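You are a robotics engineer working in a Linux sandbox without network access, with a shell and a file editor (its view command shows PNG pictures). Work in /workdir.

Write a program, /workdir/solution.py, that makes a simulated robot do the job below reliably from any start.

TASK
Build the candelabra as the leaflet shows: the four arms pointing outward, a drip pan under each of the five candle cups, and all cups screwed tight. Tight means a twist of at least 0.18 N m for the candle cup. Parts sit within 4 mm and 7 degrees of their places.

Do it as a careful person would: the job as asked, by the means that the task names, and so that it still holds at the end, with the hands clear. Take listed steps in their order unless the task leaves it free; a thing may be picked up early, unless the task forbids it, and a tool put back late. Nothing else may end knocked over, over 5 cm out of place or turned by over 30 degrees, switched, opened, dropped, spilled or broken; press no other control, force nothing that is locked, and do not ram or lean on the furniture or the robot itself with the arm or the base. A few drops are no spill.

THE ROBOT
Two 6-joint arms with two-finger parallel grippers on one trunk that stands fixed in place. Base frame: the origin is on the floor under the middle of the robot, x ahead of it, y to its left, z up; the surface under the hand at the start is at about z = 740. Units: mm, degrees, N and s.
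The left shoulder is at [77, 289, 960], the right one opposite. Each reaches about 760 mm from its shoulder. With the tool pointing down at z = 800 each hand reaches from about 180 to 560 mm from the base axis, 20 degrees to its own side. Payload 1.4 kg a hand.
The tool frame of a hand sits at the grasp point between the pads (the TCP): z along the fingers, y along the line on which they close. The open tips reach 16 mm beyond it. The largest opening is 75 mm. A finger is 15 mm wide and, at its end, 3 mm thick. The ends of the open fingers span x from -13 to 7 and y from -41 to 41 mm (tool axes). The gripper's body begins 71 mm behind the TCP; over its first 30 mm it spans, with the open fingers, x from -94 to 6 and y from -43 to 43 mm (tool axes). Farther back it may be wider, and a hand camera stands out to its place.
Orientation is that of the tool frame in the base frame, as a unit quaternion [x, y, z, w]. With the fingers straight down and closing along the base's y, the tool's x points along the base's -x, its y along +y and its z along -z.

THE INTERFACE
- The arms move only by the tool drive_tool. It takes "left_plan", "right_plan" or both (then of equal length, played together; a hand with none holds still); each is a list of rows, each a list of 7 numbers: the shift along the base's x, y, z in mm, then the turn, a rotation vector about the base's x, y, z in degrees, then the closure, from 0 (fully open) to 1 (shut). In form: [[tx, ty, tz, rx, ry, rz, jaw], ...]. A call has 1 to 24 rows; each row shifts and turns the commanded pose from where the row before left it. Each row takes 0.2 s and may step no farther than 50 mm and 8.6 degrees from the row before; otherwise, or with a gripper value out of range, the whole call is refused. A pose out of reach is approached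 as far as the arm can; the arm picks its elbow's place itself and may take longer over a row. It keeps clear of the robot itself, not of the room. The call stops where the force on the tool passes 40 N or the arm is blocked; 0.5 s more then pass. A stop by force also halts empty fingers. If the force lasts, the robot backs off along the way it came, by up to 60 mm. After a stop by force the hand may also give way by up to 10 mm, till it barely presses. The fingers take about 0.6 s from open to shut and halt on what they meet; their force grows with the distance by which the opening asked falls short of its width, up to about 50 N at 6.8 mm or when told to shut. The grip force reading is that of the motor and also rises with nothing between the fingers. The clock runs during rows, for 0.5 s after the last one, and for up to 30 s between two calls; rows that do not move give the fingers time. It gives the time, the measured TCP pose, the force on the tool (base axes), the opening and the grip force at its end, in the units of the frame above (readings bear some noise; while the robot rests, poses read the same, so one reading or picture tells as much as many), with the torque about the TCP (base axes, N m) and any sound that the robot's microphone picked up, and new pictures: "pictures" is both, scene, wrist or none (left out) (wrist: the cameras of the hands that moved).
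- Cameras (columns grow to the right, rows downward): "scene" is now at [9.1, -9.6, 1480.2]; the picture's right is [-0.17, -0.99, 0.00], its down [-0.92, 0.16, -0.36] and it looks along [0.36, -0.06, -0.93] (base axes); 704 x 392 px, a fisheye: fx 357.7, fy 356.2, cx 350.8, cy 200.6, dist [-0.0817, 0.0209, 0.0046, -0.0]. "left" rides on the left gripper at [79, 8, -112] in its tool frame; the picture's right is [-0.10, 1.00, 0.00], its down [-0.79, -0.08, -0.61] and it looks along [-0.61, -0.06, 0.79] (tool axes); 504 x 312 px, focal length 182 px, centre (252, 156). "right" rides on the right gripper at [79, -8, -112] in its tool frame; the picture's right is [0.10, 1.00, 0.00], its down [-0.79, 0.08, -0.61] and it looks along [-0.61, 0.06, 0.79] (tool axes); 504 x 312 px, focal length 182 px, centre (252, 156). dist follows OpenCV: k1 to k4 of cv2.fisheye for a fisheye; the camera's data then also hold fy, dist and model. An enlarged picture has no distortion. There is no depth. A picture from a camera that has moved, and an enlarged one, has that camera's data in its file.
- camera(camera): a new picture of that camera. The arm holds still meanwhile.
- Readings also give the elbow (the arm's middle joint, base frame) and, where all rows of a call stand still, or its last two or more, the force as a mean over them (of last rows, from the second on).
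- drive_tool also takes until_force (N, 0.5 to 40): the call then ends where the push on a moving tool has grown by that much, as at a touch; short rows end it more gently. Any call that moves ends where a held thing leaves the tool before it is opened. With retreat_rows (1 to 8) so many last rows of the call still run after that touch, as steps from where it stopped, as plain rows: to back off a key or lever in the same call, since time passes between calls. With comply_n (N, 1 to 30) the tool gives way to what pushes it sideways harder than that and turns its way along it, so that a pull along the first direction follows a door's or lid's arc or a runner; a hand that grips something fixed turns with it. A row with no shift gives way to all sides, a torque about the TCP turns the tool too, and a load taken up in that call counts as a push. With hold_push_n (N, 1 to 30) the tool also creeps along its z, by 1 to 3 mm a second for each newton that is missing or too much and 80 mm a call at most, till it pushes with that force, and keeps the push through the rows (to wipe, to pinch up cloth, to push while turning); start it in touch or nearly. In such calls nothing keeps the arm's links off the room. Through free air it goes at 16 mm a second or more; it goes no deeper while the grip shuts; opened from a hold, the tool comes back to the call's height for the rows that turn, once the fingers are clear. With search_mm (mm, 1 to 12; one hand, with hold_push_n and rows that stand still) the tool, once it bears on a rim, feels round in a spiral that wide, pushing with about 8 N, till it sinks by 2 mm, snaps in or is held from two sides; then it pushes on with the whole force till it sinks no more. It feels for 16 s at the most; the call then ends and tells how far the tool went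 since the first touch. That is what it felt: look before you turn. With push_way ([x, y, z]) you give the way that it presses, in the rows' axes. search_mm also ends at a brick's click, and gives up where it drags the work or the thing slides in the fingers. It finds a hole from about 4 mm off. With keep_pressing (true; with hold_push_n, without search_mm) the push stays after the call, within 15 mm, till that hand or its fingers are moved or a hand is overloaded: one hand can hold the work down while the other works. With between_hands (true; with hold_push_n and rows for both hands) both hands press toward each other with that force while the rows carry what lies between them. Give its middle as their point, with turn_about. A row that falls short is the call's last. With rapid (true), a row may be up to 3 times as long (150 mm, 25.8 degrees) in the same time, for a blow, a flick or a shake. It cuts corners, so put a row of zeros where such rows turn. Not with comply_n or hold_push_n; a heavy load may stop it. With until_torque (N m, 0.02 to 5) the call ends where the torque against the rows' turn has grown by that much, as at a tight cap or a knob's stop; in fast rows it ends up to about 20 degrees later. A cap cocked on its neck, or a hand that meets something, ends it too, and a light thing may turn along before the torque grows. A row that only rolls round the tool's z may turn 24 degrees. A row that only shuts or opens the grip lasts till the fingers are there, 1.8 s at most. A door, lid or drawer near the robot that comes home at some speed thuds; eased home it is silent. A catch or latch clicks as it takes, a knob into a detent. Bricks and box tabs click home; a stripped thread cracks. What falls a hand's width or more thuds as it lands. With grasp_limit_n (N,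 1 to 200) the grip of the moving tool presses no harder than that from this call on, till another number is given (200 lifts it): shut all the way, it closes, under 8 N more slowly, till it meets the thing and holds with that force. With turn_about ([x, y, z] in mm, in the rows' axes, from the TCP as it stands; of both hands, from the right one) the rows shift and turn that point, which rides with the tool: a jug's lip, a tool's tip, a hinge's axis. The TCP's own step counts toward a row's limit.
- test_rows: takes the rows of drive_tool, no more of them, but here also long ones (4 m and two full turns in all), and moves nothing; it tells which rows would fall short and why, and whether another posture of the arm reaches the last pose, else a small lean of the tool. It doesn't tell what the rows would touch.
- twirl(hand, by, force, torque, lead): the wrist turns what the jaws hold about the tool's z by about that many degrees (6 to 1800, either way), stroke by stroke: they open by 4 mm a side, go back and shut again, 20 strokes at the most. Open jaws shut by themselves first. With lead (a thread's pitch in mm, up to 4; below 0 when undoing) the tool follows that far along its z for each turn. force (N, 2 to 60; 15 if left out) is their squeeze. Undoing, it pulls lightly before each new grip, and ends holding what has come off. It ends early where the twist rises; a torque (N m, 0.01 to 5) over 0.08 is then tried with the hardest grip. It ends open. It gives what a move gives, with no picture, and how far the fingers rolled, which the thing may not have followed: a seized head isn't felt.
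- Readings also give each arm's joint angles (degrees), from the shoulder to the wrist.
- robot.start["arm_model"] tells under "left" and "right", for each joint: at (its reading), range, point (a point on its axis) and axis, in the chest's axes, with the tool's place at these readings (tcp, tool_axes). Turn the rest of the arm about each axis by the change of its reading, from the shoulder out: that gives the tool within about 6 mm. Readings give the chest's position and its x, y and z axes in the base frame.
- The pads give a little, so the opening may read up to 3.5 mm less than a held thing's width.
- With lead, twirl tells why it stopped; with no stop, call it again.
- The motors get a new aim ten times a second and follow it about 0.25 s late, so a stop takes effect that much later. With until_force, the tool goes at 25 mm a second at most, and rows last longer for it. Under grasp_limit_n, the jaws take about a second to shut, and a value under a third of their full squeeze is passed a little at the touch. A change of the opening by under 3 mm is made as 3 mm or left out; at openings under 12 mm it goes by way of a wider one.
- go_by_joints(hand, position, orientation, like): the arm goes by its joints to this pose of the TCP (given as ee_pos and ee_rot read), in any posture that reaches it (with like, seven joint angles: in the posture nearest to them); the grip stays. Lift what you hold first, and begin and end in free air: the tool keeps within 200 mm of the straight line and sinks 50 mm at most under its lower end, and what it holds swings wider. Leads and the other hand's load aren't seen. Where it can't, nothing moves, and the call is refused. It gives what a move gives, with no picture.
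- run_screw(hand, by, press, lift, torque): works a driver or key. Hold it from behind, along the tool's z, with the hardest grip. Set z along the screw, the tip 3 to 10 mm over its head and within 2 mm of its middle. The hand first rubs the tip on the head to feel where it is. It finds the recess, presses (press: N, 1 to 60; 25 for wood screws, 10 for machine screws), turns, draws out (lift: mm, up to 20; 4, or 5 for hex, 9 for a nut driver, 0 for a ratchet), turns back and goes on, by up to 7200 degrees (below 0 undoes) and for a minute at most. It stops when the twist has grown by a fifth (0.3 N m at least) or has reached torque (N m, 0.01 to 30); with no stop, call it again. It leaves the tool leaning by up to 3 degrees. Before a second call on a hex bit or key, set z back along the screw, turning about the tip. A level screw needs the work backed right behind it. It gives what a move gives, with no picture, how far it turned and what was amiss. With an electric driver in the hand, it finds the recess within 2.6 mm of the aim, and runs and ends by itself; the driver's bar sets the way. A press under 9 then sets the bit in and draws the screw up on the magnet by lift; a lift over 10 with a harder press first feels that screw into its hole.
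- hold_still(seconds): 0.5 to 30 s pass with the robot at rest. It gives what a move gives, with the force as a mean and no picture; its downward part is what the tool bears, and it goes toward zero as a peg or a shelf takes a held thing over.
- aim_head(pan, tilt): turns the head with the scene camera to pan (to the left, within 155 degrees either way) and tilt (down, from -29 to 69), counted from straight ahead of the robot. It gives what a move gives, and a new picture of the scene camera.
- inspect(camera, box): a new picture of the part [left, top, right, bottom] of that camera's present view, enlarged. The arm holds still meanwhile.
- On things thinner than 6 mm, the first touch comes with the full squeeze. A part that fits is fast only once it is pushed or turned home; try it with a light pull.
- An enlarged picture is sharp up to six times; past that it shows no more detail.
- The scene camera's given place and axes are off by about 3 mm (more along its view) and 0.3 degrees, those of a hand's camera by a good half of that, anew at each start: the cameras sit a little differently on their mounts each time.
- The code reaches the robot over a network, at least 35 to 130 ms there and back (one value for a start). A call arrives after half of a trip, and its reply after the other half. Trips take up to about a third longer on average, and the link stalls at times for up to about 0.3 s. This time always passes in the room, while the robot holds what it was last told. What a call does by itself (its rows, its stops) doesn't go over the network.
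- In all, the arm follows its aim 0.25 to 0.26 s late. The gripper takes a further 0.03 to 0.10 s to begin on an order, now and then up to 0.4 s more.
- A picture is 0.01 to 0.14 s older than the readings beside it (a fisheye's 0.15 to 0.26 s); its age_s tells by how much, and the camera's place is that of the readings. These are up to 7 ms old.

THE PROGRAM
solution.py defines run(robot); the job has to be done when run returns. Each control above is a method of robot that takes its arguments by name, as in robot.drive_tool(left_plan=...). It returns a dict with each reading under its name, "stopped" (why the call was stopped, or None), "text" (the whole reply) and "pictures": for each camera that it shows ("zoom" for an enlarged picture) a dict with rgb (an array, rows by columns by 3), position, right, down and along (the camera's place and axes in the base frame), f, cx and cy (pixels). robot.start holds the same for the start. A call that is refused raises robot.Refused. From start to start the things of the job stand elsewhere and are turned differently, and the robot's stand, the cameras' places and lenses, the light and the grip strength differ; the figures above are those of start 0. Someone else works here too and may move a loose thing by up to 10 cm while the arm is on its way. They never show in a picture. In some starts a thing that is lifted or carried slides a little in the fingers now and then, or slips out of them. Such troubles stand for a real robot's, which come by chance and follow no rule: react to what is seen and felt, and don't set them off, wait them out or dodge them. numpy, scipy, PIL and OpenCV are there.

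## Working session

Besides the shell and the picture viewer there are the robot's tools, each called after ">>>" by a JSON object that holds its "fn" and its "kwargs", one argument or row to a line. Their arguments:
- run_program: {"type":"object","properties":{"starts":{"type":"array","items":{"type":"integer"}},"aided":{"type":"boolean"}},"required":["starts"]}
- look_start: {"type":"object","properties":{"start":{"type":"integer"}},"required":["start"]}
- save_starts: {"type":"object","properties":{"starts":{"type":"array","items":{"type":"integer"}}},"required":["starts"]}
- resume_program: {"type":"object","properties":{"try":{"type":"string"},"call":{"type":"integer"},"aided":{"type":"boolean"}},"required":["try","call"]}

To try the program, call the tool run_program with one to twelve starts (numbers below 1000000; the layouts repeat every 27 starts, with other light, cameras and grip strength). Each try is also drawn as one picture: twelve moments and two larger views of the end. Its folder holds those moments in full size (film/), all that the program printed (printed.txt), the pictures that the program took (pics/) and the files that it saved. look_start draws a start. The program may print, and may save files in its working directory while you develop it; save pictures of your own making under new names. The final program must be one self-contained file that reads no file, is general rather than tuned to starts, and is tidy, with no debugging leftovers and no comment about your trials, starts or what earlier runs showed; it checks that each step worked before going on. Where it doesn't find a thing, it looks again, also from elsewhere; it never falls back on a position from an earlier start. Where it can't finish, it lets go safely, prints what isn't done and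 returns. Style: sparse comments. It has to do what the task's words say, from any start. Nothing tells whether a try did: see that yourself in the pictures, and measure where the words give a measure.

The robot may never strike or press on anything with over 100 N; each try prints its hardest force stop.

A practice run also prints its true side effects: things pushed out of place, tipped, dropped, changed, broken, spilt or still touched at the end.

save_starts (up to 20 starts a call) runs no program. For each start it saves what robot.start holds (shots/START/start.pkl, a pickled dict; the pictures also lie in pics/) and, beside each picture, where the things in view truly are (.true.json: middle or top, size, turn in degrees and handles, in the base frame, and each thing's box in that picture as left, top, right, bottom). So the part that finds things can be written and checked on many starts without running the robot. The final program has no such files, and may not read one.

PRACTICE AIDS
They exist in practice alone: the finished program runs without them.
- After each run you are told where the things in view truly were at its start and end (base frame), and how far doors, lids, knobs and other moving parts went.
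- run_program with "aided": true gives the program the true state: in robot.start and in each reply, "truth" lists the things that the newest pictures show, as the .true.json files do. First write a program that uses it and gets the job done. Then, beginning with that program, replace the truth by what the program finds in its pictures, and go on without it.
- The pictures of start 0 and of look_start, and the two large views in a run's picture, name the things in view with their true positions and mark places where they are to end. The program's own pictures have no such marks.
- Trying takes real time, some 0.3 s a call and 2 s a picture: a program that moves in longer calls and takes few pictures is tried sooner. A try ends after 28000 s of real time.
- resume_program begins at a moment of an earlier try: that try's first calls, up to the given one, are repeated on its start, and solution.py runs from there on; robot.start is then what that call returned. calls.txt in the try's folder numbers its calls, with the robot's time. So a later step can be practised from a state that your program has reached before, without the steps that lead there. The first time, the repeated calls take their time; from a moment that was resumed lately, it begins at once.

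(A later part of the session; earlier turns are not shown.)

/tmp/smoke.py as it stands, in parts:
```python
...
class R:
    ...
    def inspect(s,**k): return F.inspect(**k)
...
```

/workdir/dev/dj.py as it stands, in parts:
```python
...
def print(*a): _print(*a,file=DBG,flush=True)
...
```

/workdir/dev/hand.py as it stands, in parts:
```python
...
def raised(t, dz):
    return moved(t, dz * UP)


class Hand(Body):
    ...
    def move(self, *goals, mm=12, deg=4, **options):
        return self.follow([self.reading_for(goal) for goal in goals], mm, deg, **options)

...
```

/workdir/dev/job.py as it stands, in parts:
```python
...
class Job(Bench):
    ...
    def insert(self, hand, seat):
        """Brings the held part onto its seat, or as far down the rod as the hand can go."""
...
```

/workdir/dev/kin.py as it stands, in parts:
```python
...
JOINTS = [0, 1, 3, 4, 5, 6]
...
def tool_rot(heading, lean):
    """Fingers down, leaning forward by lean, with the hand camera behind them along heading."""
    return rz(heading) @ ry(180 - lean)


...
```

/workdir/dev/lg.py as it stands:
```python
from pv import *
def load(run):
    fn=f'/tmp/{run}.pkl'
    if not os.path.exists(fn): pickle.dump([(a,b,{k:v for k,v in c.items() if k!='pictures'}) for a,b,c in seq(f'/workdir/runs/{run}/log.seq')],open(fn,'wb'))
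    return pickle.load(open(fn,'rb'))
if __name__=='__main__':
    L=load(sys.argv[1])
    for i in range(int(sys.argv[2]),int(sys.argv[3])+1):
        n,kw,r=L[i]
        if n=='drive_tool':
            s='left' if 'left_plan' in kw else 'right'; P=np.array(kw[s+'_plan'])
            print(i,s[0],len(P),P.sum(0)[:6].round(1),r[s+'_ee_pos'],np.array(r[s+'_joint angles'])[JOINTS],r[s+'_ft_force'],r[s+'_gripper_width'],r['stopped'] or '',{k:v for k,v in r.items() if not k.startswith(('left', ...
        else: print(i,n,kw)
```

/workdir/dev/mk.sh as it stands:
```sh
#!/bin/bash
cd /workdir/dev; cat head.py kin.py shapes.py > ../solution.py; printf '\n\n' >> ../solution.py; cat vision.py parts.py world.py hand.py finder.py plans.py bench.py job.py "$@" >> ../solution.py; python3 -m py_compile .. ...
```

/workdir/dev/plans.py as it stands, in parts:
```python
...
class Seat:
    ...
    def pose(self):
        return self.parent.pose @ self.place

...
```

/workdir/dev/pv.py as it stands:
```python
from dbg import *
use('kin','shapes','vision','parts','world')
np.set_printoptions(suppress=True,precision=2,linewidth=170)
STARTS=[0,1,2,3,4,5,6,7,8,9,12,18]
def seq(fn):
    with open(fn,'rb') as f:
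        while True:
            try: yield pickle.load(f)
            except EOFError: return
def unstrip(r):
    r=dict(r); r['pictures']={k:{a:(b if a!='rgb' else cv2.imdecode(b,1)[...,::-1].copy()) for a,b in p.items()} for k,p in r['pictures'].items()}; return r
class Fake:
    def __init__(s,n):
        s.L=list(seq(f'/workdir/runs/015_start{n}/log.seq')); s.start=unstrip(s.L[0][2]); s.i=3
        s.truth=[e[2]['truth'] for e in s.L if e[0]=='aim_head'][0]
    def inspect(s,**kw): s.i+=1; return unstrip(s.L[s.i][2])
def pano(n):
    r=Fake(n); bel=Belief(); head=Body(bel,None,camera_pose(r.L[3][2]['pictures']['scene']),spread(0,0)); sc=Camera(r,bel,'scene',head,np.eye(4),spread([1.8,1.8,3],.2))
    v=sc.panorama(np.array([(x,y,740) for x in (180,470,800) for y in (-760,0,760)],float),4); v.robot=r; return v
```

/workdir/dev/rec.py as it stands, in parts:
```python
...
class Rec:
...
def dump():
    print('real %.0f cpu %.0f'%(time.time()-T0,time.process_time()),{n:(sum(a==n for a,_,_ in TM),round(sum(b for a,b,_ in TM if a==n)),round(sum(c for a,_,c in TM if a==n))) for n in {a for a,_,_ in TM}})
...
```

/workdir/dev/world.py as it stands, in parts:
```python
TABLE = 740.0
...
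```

```bash
cd /workdir/runs/016_start0; grep -v '^     [mp]' dbg.txt | grep -v measure | cut -c1-170 | head -90
```

```text
13 t10 stock [('bead', 352, 27, 749, 1.0), ('rack', 402, 211, 749, 1.0), ('hub', 617, 312, 753, 1.0), ('cup', 415, 115, 756, 1.0), ('cup', 628, -246, 756, 1.0), ('cup', 5
29 t22 site [375. -15. 740.] [array([-1. , -0.9,  0.1, -0.5, -0.8,  0.9]), array([-1.2, -2.8,  1. , -1.1,  0.2,  0. ])]
29 t22 TAKE bead [355.  26. 749.] left lean 30 head -40 cost 7.4 open 51
35 t32   width 33.8 35 [0.4 0.4 0. ]
37 t34 PUT bead
48 t47 TAKE neck [325. 111. 758.] left lean 20 head -30 cost 8.6 open 38
54 t56   width 19.8 22.2 [ 0.4 -0.7  0.8]
56 t58 PUT neck
67 t72 TAKE pan [ 336. -146.  746.] right lean 15 head 30 cost 3.0 open 64
74 t84   width 46.1 48 [-0.7 -0.1 -0.1]
76 t86 PUT pan
87 t95 TAKE foot [506.   9. 830.] right lean 40 head 31 cost 1.5 open 22
93 t102   width 5.4 5.6 [-1.2 -1.4  0. ]
98 t111 TAKE stem [508. 292. 762.] left lean 40 head 11 cost 6.3 open 46
106 t128   width 28.1 30.4 [-0.5  0.3  0.6]
108 t130 INSERT stem [376. -19. 774.]
134 t150   inserted [ 0.23 47.33  0.05] [ 0.4 -1.1 -2.1]
138 t154 TAKE bead [454. 362. 749.] left lean 35 head 10 cost 2.6 open 51
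144 t164   width 33.8 35 [-1.1  0.9 -0.8]
146 t165 INSERT bead [377. -18. 819.]
169 t184   inserted [0.55 7.78 0.54] [-0.7  1.4  0.2]
173 t187 TAKE hub [621. 313. 753.] left lean 20 head -1 cost 1.8 open 62
180 t198   width 45.0 46.3 [-0.1  0.1  0.9]
182 t200 INSERT hub [377. -18. 837.]
207 t220   inserted [ 1.34 -0.34  0.45] [ 0.5 -0.5  2.7]
211 t224 TAKE arm [298. 218. 766.] left lean 15 head -91 cost 3.6 open 23
217 t234   width 6.5 7.2 [-0.2  0.2  0.1]
219 t236 INSERT arm [386. -29. 839.]
246 t260   inserted [ 0.86 -0.68  0.62] [-2.2  1.6  0. ]
250 t263 TAKE arm [438. 280. 766.] left lean 20 head 2 cost 9.0 open 17
257 t277   width 6.5 7.2 [-1.2 -0.4  2.2]
259 t279 INSERT arm [388.  -8. 839.]
285 t298   inserted [ 0.3  -0.86  0.21] [ 0.3 -0.6  4. ]
289 t301 TAKE arm [375. 350. 766.] left lean 15 head -268 cost 11.3 open 23
296 t313   width 6.5 7.2 [ 0.9 -0.5  0.7]
298 t315 INSERT arm [366. -27. 839.]
325 t344   inserted [ 0.4  -1.59  0.72] [ 0.5 -2.2  6. ]
329 t347 TAKE arm [516. 132. 766.] left lean 20 head -42 cost 14.5 open 32
336 t359   width 15.8 16 [-0.4  1.   0.8]
338 t361 INSERT arm [368.  -6. 839.]
365 t384   inserted [ 1.28 -2.96  0.38] [ 0.  -0.8  6.2]
369 t386 TAKE neck [311. 461. 758.] left lean 20 head 30 cost 4.5 open 38
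377 t400   width 19.8 22.2 [ 0.1 -1.1  0.3]
379 t402 INSERT neck [376. -19. 871.]
405 t423   inserted [0.84 0.43 0.23] [ 0.8 -0.7  3.3]
409 t426 TAKE pan [ 448. -299.  746.] right lean 15 head 0 cost 0.0 open 64
416 t439   width 46.4 48 [-0.2 -0.4  1.8]
418 t441 INSERT pan [377. -18. 907.]
440 t456   inserted [1.51 0.59 0.36] [-1.6 -0.5 -0.1]
444 t458 TAKE cup [ 589. -271.  756.] right lean 15 head -0 cost 3.8 open 45
450 t468   width 26.3 29 [-0.8 -0.5  0.7]
452 t470 INSERT cup [377. -19. 911.]
477 t486   inserted [0.48 4.11 0.12] [-1.6 -1.1 -0.1]
482 t491 SCREW right lean 10 span 170
534 t584   drive True h 4.6 [0.05 0.04 0.05 0.04 0.06 0.08 0.04 0.08 0.24 0.22] [0.11 0.22 0.37 0.24 0.26 0.27 0.27 0.17 0.1  0.23 0.33 0.34] [0.02 0.   0.03 0.03]
538 t588 TAKE pan [ 417. -184.  746.] right lean 15 head 20 cost 0.1 open 64
544 t598   width 46.4 48 [-1.1  0.4 -0.5]
546 t600 INSERT pan [318. -69. 879.]
570 t615   inserted [ 0.52 -0.19  0.18] [-0.5 -0.5  2.9]
574 t617 TAKE pan [ 311. -160.  746.] right lean 15 head 9 cost 0.5 open 64
580 t626   width 46.1 48 [-1.3 -0.2 -0.1]
582 t628 INSERT pan [423. -80. 876.]
606 t645   inserted [0.98 0.39 1.19] [-0.5 -0.2  2.6]
610 t647 TAKE pan [ 356. -362.  746.] right lean 15 head -9 cost 0.5 open 64
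616 t656   width 46.1 48 [ 0.4  0.  -0.3]
618 t658 INSERT pan [331.  44. 880.]
642 t679   inserted [ 0.26 -0.78  0.33] [-0.8 -0.5  2.5]
646 t681 TAKE pan [ 545. -138.  746.] right lean 20 head 20 cost 1.0 open 64
653 t692   width 46.8 48 [ 0.  -0.5  1. ]
655 t693 INSERT pan [438.  29. 878.]
683 t711   inserted [0.79 0.07 0.89] [-2.2 -1.3  0.4]
687 t713 TAKE cup [ 512. -394.  756.] right lean 10 head -10 cost 3.6 open 45
693 t728   width 26.3 29 [0.1 1.2 1.3]
695 t730 INSERT cup [314. -63. 884.]
717 t744   inserted [0.66 3.58 0.48] [-1.4  0.1  1.8]
722 t749 SCREW right lean 11 span 170
775 t846   drive True h 3.8 [0.03 0.03 0.05 0.05 0.08 0.03 0.06 0.09 0.18 0.13 0.2 ] [0.31 0.31 0.2  0.17 0.17 0.26 0.3  0.22 0.21 0.27 0.34 0.31] [0.03 0.01 0.02 0.01]
780 t850 TAKE cup [421. 114. 756.] left lean 10 head 0 cost 4.0 open 45
788 t868   width 25.9 29 [-0.2  0.3  0.1]
790 t870 INSERT cup [331.  45. 885.]
811 t884   inserted [1.57 2.68 0.9 ] [-1.5  0.   7.4]
816 t888 SCREW left lean 11 span 170
872 t1001   drive True h 3.7 [0.05 0.05 0.02 0.06 0.04 0.03 0.03 0.05 0.12 0.14 0.15 0.15 0.14 0.14] [0.21 0.14 0.19 0.22 0.31 0.31 0.2  0.17 0.25 0.33 0.21 0.26] [0.05 0
877 t1006 TAKE cup [ 638. -246.  756.] right lean 25 head -20 cost 5.8 open 45
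885 t1022   width 45.0 29 [ 4.   0.5 -0.3]
885 t1022 TROUBLE the cup was not in its place ['fill_one', 'pick', 'take', 'take']
898 t1035 stock [('rack', 407, 210, 749, 1.0), ('cup', 639, -246, 756, 1.0), ('cup', 607, 17, 756, 1.0), ('foot', 376, -18, 830, 1.0)]
898 t1035 TAKE cup [ 639. -246.  756.] right lean 25 head -20 cost 5.8 open 45
904 t1050   width 45.0 29 [ 3.7  0.6 -1.4]
904 t1050 TROUBLE the cup was not in its place ['fill_one', 'pick', 'take', 'take']
```

```bash
cd /workdir/runs/016_start9; grep -v '^     [mp]' dbg.txt | grep -v measure | cut -c1-150 | head -75
```

```text
13 t10 stock [('bead', 583, 182, 749, 1.0), ('rack', 404, 309, 749, 1.0), ('cup', 391, 170, 757, 1.0), ('cup', 328, -130, 757, 1.0), ('cup', 440, -85,
29 t22 site [360.  30. 740.] [array([-1.3, -2. ,  0.4, -1.1, -1.6, -1. ]), array([-1.6,  2.3, -0.2,  1.4, -1.5,  2.8])]
29 t22 TAKE pan [327.  60. 746.] right lean 15 head 50 cost 4.2 open 64
35 t33   width 46.1 48 [0.1 0.8 2.8]
37 t35 PUT pan
49 t49 TAKE foot [488.  28. 830.] right lean 40 head 32 cost 1.7 open 22
55 t56   width 5.2 5.6 [-0.5 -0.3  0.5]
60 t65 TAKE stem [315. 189. 763.] right lean 45 head 50 cost 6.1 open 46
66 t74   width 28.1 30.4 [-0.7 -0.7  0.4]
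68 t76 INSERT stem [365.  27. 774.]
91 t95   inserted [ 1.33 40.17  0.6 ] [-0.7 -1.1 -0.4]
96 t98 TAKE bead [578. 178. 749.] left lean 35 head -10 cost 2.6 open 51
103 t112   width 33.6 35 [ 0.4 -1.   2. ]
105 t114 INSERT bead [366.  28. 819.]
147 t143   inserted [0.89 8.38 0.33] [ 1.  -0.3 -1.1]
151 t146 TAKE hub [677. 442. 753.] left lean 35 head 20 cost 4.0 open 62
156 t154   width 62.6 46.3 [ 3.4  0.8 -0.7]
156 t154 TROUBLE the hub was not in its place ['fill_one', 'pick', 'take', 'take']
168 t165 stock [('rack', 404, 305, 749, 1.0), ('cup', 390, 165, 756, 1.0), ('cup', 324, -133, 757, 1.0), ('cup', 435, -89, 756, 1.0), ('cup', 530, -74
168 t165 TAKE hub [677. 442. 753.] left lean 35 head 19 cost 4.0 open 62
175 t180   width 62.6 46.3 [ 3.9  1.1 -0.3]
175 t180 TROUBLE the hub was not in its place ['fill_one', 'pick', 'take', 'take']
188 t192 stock [('rack', 404, 305, 749, 1.0), ('cup', 390, 166, 756, 1.0), ('cup', 324, -133, 757, 1.0), ('cup', 435, -89, 756, 1.0), ('cup', 530, -74
188 t192 TAKE hub [678. 442. 753.] left lean 35 head 19 cost 4.0 open 62
194 t205   width 62.6 46.3 [ 2.9  1.2 -0.6]
194 t205 TROUBLE the hub was not in its place ['fill_one', 'pick', 'take', 'take']
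206 t217 stock [('rack', 404, 305, 749, 1.0), ('cup', 390, 166, 756, 1.0), ('cup', 324, -133, 757, 1.0), ('cup', 435, -89, 756, 1.0), ('cup', 530, -74
206 t217 TAKE hub [678. 443. 753.] left lean 35 head 19 cost 4.0 open 62
212 t230   width 62.6 46.3 [3.9 0.5 0.1]
212 t230 TROUBLE the hub was not in its place ['fill_one', 'pick', 'take', 'take']
225 t242 stock [('rack', 404, 305, 749, 1.0), ('cup', 390, 166, 756, 1.0), ('cup', 324, -133, 757, 1.0), ('cup', 435, -89, 756, 1.0), ('cup', 530, -74
225 t242 TAKE hub [678. 443. 753.] left lean 35 head 19 cost 4.0 open 62
231 t256   width 62.6 46.3 [2.  0.7 1. ]
231 t256 TROUBLE the hub was not in its place ['fill_one', 'pick', 'take', 'take']
244 t268 stock [('rack', 404, 305, 749, 1.0), ('cup', 390, 166, 756, 1.0), ('cup', 324, -133, 757, 1.0), ('cup', 435, -89, 756, 1.0), ('cup', 530, -74
244 t268 TAKE hub [678. 443. 753.] left lean 35 head 19 cost 4.0 open 62
250 t282   width 62.6 46.3 [2.2 0.9 0.6]
250 t282 TROUBLE the hub was not in its place ['fill_one', 'pick', 'take', 'take']
262 t293 stock [('rack', 404, 305, 749, 1.0), ('cup', 390, 166, 757, 1.0), ('cup', 324, -133, 757, 1.0), ('cup', 435, -89, 756, 1.0), ('cup', 530, -74
262 t293 TAKE hub [678. 443. 753.] left lean 35 head 19 cost 4.0 open 62
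268 t307   width 62.6 46.3 [ 4.1  0.9 -1. ]
268 t307 TROUBLE the hub was not in its place ['fill_one', 'pick', 'take', 'take']
281 t319 stock [('rack', 404, 305, 749, 1.0), ('cup', 390, 166, 757, 1.0), ('cup', 324, -133, 757, 1.0), ('cup', 435, -89, 756, 1.0), ('cup', 530, -74
281 t319 TAKE hub [678. 443. 753.] left lean 35 head 19 cost 4.0 open 62
287 t332   width 62.6 46.3 [ 5.1  1.3 -1.2]
287 t332 TROUBLE the hub was not in its place ['fill_one', 'pick', 'take', 'take']
300 t344 stock [('rack', 404, 305, 749, 1.0), ('cup', 390, 166, 757, 1.0), ('cup', 324, -133, 757, 1.0), ('cup', 435, -89, 756, 1.0), ('cup', 530, -74
300 t344 TAKE hub [678. 443. 753.] left lean 35 head 19 cost 4.0 open 62
306 t358   width 62.6 46.3 [ 4.4  1.5 -0.6]
306 t358 TROUBLE the hub was not in its place ['fill_one', 'pick', 'take', 'take']
319 t370 stock [('rack', 404, 305, 749, 1.0), ('cup', 390, 166, 757, 1.0), ('cup', 324, -133, 757, 1.0), ('cup', 435, -89, 756, 1.0), ('cup', 530, -74
319 t370 TAKE hub [678. 443. 753.] left lean 35 head 19 cost 4.0 open 62
325 t383   width 62.6 46.3 [2.6 1.2 0.5]
325 t383 TROUBLE the hub was not in its place ['fill_one', 'pick', 'take', 'take']
338 t396 stock [('rack', 404, 305, 749, 1.0), ('cup', 390, 166, 757, 1.0), ('cup', 324, -133, 757, 1.0), ('cup', 435, -89, 756, 1.0), ('cup', 530, -73
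338 t396 TAKE hub [678. 443. 753.] left lean 35 head 19 cost 4.0 open 62
347 t413   width 44.4 46.3 [-1.4 -1.3  3. ]
349 t415 INSERT hub [366.  29. 837.]
372 t436   inserted [1.96 0.15 0.25] [-4.   3.1  2.3]
376 t440 TAKE arm [506. 426. 766.] left lean 30 head -43 cost 4.2 open 23
383 t453   width 6.4 7.2 [-1.9 -0.2 -0.2]
385 t455 INSERT arm [357.  40. 839.]
421 t479   inserted [1.17 0.28 0.43] [-2.2  1.2  1.7]
425 t481 TAKE arm [499. 515. 766.] left lean 30 head -49 cost 6.7 open 23
433 t495   width 6.4 7.2 [-0.7 -0.7  1.6]
435 t497 INSERT arm [356.  20. 839.]
472 t527   inserted [2.1  0.06 0.53] [-0.7  1.2  0.6]
476 t530 TAKE arm [440. 341. 776.] left lean 15 head -37 cost 7.6 open 23
484 t544   width 6.1 7.2 [0.9 0.6 1.1]
486 t546 INSERT arm [376.  17. 839.]
510 t563   inserted [ 2.29 -1.01  0.41] [-1.9  1.2  1.4]
514 t565 TAKE cup [391. 166. 756.] left lean 10 head -30 cost 4.5 open 45
521 t605   width 25.8 29 [-0.7  0.4 -0.2]
523 t607 PUT cup
534 t618 TAKE pan [454. 176. 747.] left lean 15 head -21 cost 2.5 open 64
```

```bash
cd /workdir/dev; python3 - <<'E'
from lg import *
import collections
def show(run,a,b):
    L=load(run)
    for i in range(a,b):
        n,kw,r=L[i]
        s='left' if run.endswith('9') else 'right'
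        print(i,n[:5],len(kw.get(s+'_plan',[])),np.sum(kw[s+'_plan'],0)[:3].round(1) if s+'_plan' in kw else '',r.get(s+'_ee_pos'),np.array(r[s+'_joint angles'])[JOINTS] if s+'_joint angles' in r else '',r.get(s+'_ft_force'), (r.get('pictures') or ''))
show('016_start9',151,157); show('016_start9',169,176); show('016_start9',338,349); print(); show('016_start0',878,886); show('016_start0',899,905)
E
python3 - <<'E'
import sys; sys.path.insert(0,'/workdir/dev')
from lg import *
# camera positions in consecutive inspect calls show motion at rest
for run in ('016_start9','016_start0','016_start1','016_start4'):
    out=[]; q=None; last=None
    for i,(n,kw,r) in enumerate(seq(f'/workdir/runs/{run}/log.seq')):
        if n=='drive_tool':
            s='left' if 'left_plan' in kw else 'right'; last=(s,np.array(r[s+'_ee_pos']),Rot.from_quat(r[s+'_ee_rot']).as_matrix(),np.array(r[s+'_joint angles'])[JOINTS])
        if n=='inspect' and last and kw['camera']==last[0]:
            p=r['pictures']['zoom']; cam=last[1]+last[2]@[79,8 if last[0]=='left' else -8,-112]
            out.append((i,last[3][1],last[3][2],last[3][3],np.linalg.norm(np.array(p['position'])-cam)))
    o=np.array(out); base=np.median(o[:,4]); print(run,base)
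    for lo in range(0,130,10):
        m=(o[:,2]>=lo)&(o[:,2]<lo+10)
        if m.any(): print('  elbow',lo,m.sum(),np.percentile(o[m,4],[50,90,100]).round(2), o[m,1].max())
E
```

```text
151 inspe 0  None  None 
152 drive 24 [ 270.2  400.5 -118.1] [640.0, 441.4, 836.1] [-12.6  65.1  40.3  43.8  95.3   5.8] [1.8, 0.2, 0.6] 
153 drive 1 [  5.4  -1.4 -13.9] [645.3, 440.2, 820.6] [-12.3  65.8  42.8  39.5  95.7   5.8] [4.3, 0.9, -0.6] 
154 inspe 0  None  None 
155 drive 5 [ 17.6   3.  -46.7] [663.6, 443.1, 777.2] [-12.2  77.5  29.4  41.   95.8   5.9] [3.4, 0.8, -0.7] 
156 inspe 0  None  None 
169 drive 0  [241.7, 370.4, 1138.0] [-21.7 -32.2  95.2  76.   88.8  -2.4] [0.4, -0.2, 0.5] 
170 drive 24 [ 392.3   71.5 -272.9] [631.6, 440.7, 865.6] [-13.1  58.   47.6  41.8  93.9   4.9] [-4.4, -0.6, 0.9] 
171 drive 2 [ 13.7  -3.7 -47.6] [644.6, 436.3, 817.1] [-12.2  66.2  42.3  40.2  94.8   5.8] [-5.6, -0.1, 0.5] 
172 drive 1 [3.2 2.2 0.7] [649.5, 438.7, 817.1] [-12.1  66.6  42.1  38.9  95.6   5.9] [1.6, 0.4, 0.4] 
173 inspe 0  None  None 
174 drive 4 [ 13.8   4.2 -43.6] [659.3, 442.6, 769.0] [-12.3  79.1  27.3  42.9  95.3   5.6] [3.9, 1.1, -0.3] 
175 inspe 0  None  None 
338 inspe 0  None  None 
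339 drive 0  [241.3, 370.9, 1141.9] [-22.  -31.9  94.   76.6  88.5  -2.6] [-0.2, -0.4, -0.6] 
340 drive 24 [ 394.3   71.  -277.1] [635.4, 441.7, 865.3] [-12.9  60.   43.8  43.7  94.8   5. ] [2.9, 0.7, 0.0] 
341 drive 2 [ 13.5  -4.  -48. ] [648.4, 437.8, 818.1] [-12.2  67.5  39.8  41.1  95.1   5.4] [0.9, 0.1, 0.5] 
342 inspe 0  None  None 
343 drive 5 [ 15.    5.  -45.7] [663.0, 442.6, 773.6] [-12.1  78.2  28.6  41.4  96.    5.9] [1.5, 0.1, 0.8] 
344 inspe 0  None  None 
345 drive 4 [  2.5   0.8 -22.4] [669.2, 444.3, 755.0] [-12.2  83.2  22.8  41.6  96.    5.9] [2.4, 0.3, 0.2] 
346 drive 1 [-3.7 -0.9 -3.8] [668.5, 446.1, 754.8] [-12.3  81.4  26.8  38.9  95.9   5.4] [-4.0, 0.0, 8.5] 
347 drive 2 [0. 0. 0.] [665.7, 444.1, 750.8] [-12.2  81.5  27.2  39.3  95.9   5.6] [-1.4, -1.3, 3.0] 
348 drive 7 [-19.9  -7.3  62. ] [634.8, 434.4, 798.3] [-11.9  66.6  45.2  39.2  95.8   5.8] [0.1, 0.0, -3.8] 

878 drive 0  [322.4, -269.9, 981.2] [-12.6 -16.9 124.4  51.9  47.1 -56.1] [-0.2, -0.5, 0.7] 
879 drive 0  [322.4, -269.9, 981.2] [-12.6 -16.9 124.4  51.9  47.1 -56.1] [0.6, -0.4, 0.3] 
880 drive 24 [251.    6.2 -86.9] [570.9, -262.9, 895.7] [ 3.3 50.6 51.  59.6 89.3  7.6] [-3.8, -1.2, 0.3] 
881 drive 6 [ 38.8  21.4 -60.9] [611.7, -241.0, 838.3] [  7.5  66.1  35.   59.7 100.5  23.7] [0.9, 0.6, 0.0] 
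882 drive 1 [ 0.4 -1.9 -4.4] [609.8, -243.1, 829.1] [  7.1  68.1  32.8  61.2 100.1  23.9] [4.2, 0.6, -0.7] 
883 inspe 0  None  None 
884 drive 4 [ 16.6  -4.3 -36.4] [623.7, -247.5, 788.6] [  6.5  77.8  22.6  61.5 100.2  23.5] [4.0, 0.5, -0.3] 
885 inspe 0  None  None 
899 drive 0  [241.2, -364.1, 1140.5] [-22.4 -32.   94.2  77.1  85.4  -4.5] [0.0, -0.6, 0.1] 
900 drive 24 [ 357.9   91.4 -240.5] [595.7, -273.0, 900.4] [ 3.8 56.6 39.2 63.6 98.1 20.5] [-0.7, -0.9, 0.9] 
901 drive 3 [ 13.8  30.3 -65.4] [610.6, -241.6, 833.6] [ 7.2 67.4 33.4 60.8 99.9 23.9] [-4.5, 0.2, 0.6] 
902 inspe 0  None  None 
903 drive 4 [ 13.6  -3.7 -43.5] [621.0, -245.5, 788.7] [ 6.7 76.1 26.  60.1 99.9 23.6] [3.7, 0.6, -1.4] 
904 inspe 0  None  None 
016_start9 0.38893624591025944
  elbow 20 11 [0.68 1.6  1.68] 80.3
  elbow 30 1 [0.44 0.44 0.44] 67.5
  elbow 40 11 [0.47 0.61 0.66] 67.2
  elbow 60 3 [0.28 0.33 0.34] 57.6
  elbow 70 11 [0.45 0.63 0.7 ] 35.0
  elbow 80 11 [0.43 0.6  0.92] 48.7
  elbow 90 285 [0.38 0.63 1.14] 44.6
  elbow 100 28 [0.44 1.13 1.22] 36.1
  elbow 110 15 [0.33 0.57 0.86] 10.5
  elbow 120 7 [0.33 0.38 0.46] -21.7
016_start0 0.7531729427333927
  elbow 20 3 [1.24 3.14 3.62] 77.8
  elbow 30 12 [0.83 1.04 1.44] 73.1
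  elbow 40 37 [0.73 1.19 1.62] 69.1
  elbow 50 20 [0.6  1.04 1.46] 48.8
  elbow 60 40 [0.78 0.98 1.14] 55.6
  elbow 70 32 [0.75 1.08 1.26] 52.9
  elbow 80 32 [0.69 0.84 1.11] 37.5
  elbow 90 30 [0.94 1.08 1.15] 40.2
  elbow 100 12 [0.75 0.93 0.97] 35.0
  elbow 110 7 [0.67 0.97 1.12] 32.8
  elbow 120 30 [0.61 0.98 1.58] 31.0
016_start1 0.7808934420862645
  elbow 40 2 [0.57 0.61 0.62] 64.1
  elbow 50 1 [0.95 0.95 0.95] 58.2
  elbow 60 4 [0.3  0.43 0.46] 55.6
  elbow 70 11 [0.68 1.02 1.02] 58.0
  elbow 80 28 [0.78 0.99 1.17] 44.0
  elbow 90 23 [0.85 1.26 1.36] 43.4
  elbow 100 20 [0.62 0.83 1.  ] 37.1
  elbow 110 30 [0.7  0.88 1.11] 34.6
  elbow 120 26 [0.76 0.96 1.23] 16.1
016_start4 0.6988432591498117
  elbow 40 10 [0.6  1.33 1.33] 60.1
  elbow 50 27 [0.57 0.79 0.9 ] 63.2
  elbow 60 37 [0.68 0.95 1.09] 47.1
  elbow 70 48 [0.77 1.03 1.2 ] 50.6
  elbow 80 21 [0.6  1.02 1.25] 47.2
  elbow 90 27 [0.61 0.81 0.92] 44.9
  elbow 100 35 [0.69 1.   1.19] 36.6
  elbow 110 24 [0.77 0.99 1.3 ] 36.1
  elbow 120 26 [0.65 0.88 1.25] 27.5
```

```bash
cd /workdir/dev; cat > x8.py <<'E'
def run(robot):
    robot=Rec(robot); j=Job(robot); h=j.hands[0]
    for hand in j.hands: hand.move(pose(tool_rot(18*hand.sign,45),[300,330*hand.sign,TABLE+330]),mm=40,deg=8)
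    def sample(tag,n=9):
        P=[]
        for k in range(n):
            r=robot.inspect(camera='left',box=[200,100,300,160]); P.append(r['pictures']['zoom']['position'])
        P=np.array(P); print(tag,h.q.round(0)[1:4],'z',(P[:,2]-P[:,2].mean()).round(1),'x%.1f'%np.ptp(P[:,0]),h.force[0])
    for lean,x,z in ((20,560,850),(20,590,850),(20,620,850),(20,640,850),(45,660,850),(45,700,850),(45,720,850)):
        h.move(pose(tool_rot(0,lean),[x,290,z]),mm=25); sample((lean,x))
        if x in (640,720):
            robot.hold_still(seconds=5); sample('  5 s')
            h.move(raised(h.pose,-15),mm=2); sample('  slow')
    dump()
E
./mk.sh rec.py x8.py
```

```text
(no output)
```

>>> {"fn": "run_program", "kwargs": {
  "starts": [0],
  "aided": true
}}

```text
start 0: the program ran to its end; ended at 36 s after 112 calls; force stops 0; side effects: none; picture: runs/017_start0/film.png
truly, at the start (base frame, mm): candelabra foot middle [499.0, 8.0, 830.0], turned -80.0 degrees; chased stem middle [501.0, 292.0, 762.0], turned 85.0 degrees; blue bead middle [353.0, 26.0, 749.0], turned 118.0 degrees; arm hub middle [615.0, 312.0, 753.0], turned 19.0 degrees; flanged neck middle [321.0, 112.0, 758.0], turned -18.0 degrees; scrolled arm middle [510.0, 131.0, 766.0], turned 48.0 degrees; drip pan middle [410.0, -184.0, 746.0], turned -93.0 degrees; scrolled arm middle [292.0, 217.0, 766.0], turned -91.0 degrees; drip pan middle [333.0, -146.0, 746.0], turned -94.0 degrees; scrolled arm middle [369.0, 349.0, 766.0], turned 91.0 degrees; drip pan middle [349.0, -363.0, 746.0], turned -25.0 degrees; scrolled arm middle [432.0, 279.0, 766.0], turned 2.0 degrees; drip pan middle [538.0, -139.0, 746.0], turned -68.0 degrees; drip pan middle [442.0, -301.0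, 746.0], turned 140.0 degrees; candle cup middle [583.0, -273.0, 756.0], turned 173.0 degrees; candle cup middle [600.0, 16.0, 756.0], turned 60.0 degrees
truly, at the end (base frame, mm): candelabra foot middle [499.0, 8.0, 830.0], turned -80.0 degrees; chased stem middle [501.0, 292.0, 762.0], turned 85.0 degrees; blue bead middle [353.0, 26.0, 749.0], turned 118.0 degrees; arm hub middle [615.0, 312.0, 753.0], turned 19.0 degrees; flanged neck middle [321.0, 112.0, 758.0], turned -18.0 degrees; scrolled arm middle [510.0, 131.0, 766.0], turned 48.0 degrees; drip pan middle [410.0, -184.0, 746.0], turned -93.0 degrees; scrolled arm middle [292.0, 217.0, 766.0], turned -91.0 degrees; drip pan middle [333.0, -146.0, 746.0], turned -94.0 degrees; scrolled arm middle [369.0, 349.0, 766.0], turned 91.0 degrees; drip pan middle [349.0, -363.0, 746.0], turned -25.0 degrees; scrolled arm middle [432.0, 279.0, 766.0], turned 2.0 degrees; drip pan middle [538.0, -139.0, 746.0], turned -68.0 degrees; drip pan middle [442.0, -301.0, 746.0], turned 140.0 degrees; candle cup middle [583.0, -273.0, 756.0], turned 173.0 degrees; candle cup middle [600.0, 16.0, 756.0], turned 60.0 degrees
(20, 560) [46. 69. 44.] z [-0.1  0.   0.   0.   0.   0.   0.   0.   0. ] x0.0 -3.8
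(20, 590) [55. 53. 52.] z [0. 0. 0. 0. 0. 0. 0. 0. 0.] x0.0 -4.5
(20, 620) [74. 18. 70.] z [-0.4 -0.5  0.   0.5  0.3 -1.1 -1.2 -0.1  2.4] x1.0 0.3
(20, 640) [74. 18. 69.] z [ 0.2  0.3  0.3  0.3  0.3 -0.1 -0.4 -0.6 -0.6] x0.4 1.9
  5 s [74. 18. 69.] z [0. 0. 0. 0. 0. 0. 0. 0. 0.] x0.0 1.9
  slow [69. 30. 61.] z [-0.2 -0.1 -0.   0.1  0.1  0.1  0.1  0.1  0.1] x0.0 -4.7
(45, 660) [50. 72. 13.] z [0. 0. 0. 0. 0. 0. 0. 0. 0.] x0.1 -1.0
(45, 700) [61. 51. 23.] z [-0.1  0.   0.   0.   0.   0.   0.   0.   0. ] x0.1 -4.7
(45, 720) [72. 31. 33.] z [-1.  -0.7  0.1  0.3  0.5  0.3  0.3  0.3 -0.2] x1.4 -3.8
  5 s [72. 31. 33.] z [0. 0. 0. 0. 0. 0. 0. 0. 0.] x0.0 -3.8
  slow [71. 35. 29.] z [0. 0. 0. 0. 0. 0. 0. 0. 0.] x0.0 -1.3
real 81 cpu 2 {'drive_tool': (11, 17, 23), 'hold_still': (2, 8, 12), 'inspect': (99, 54, 0)}
```

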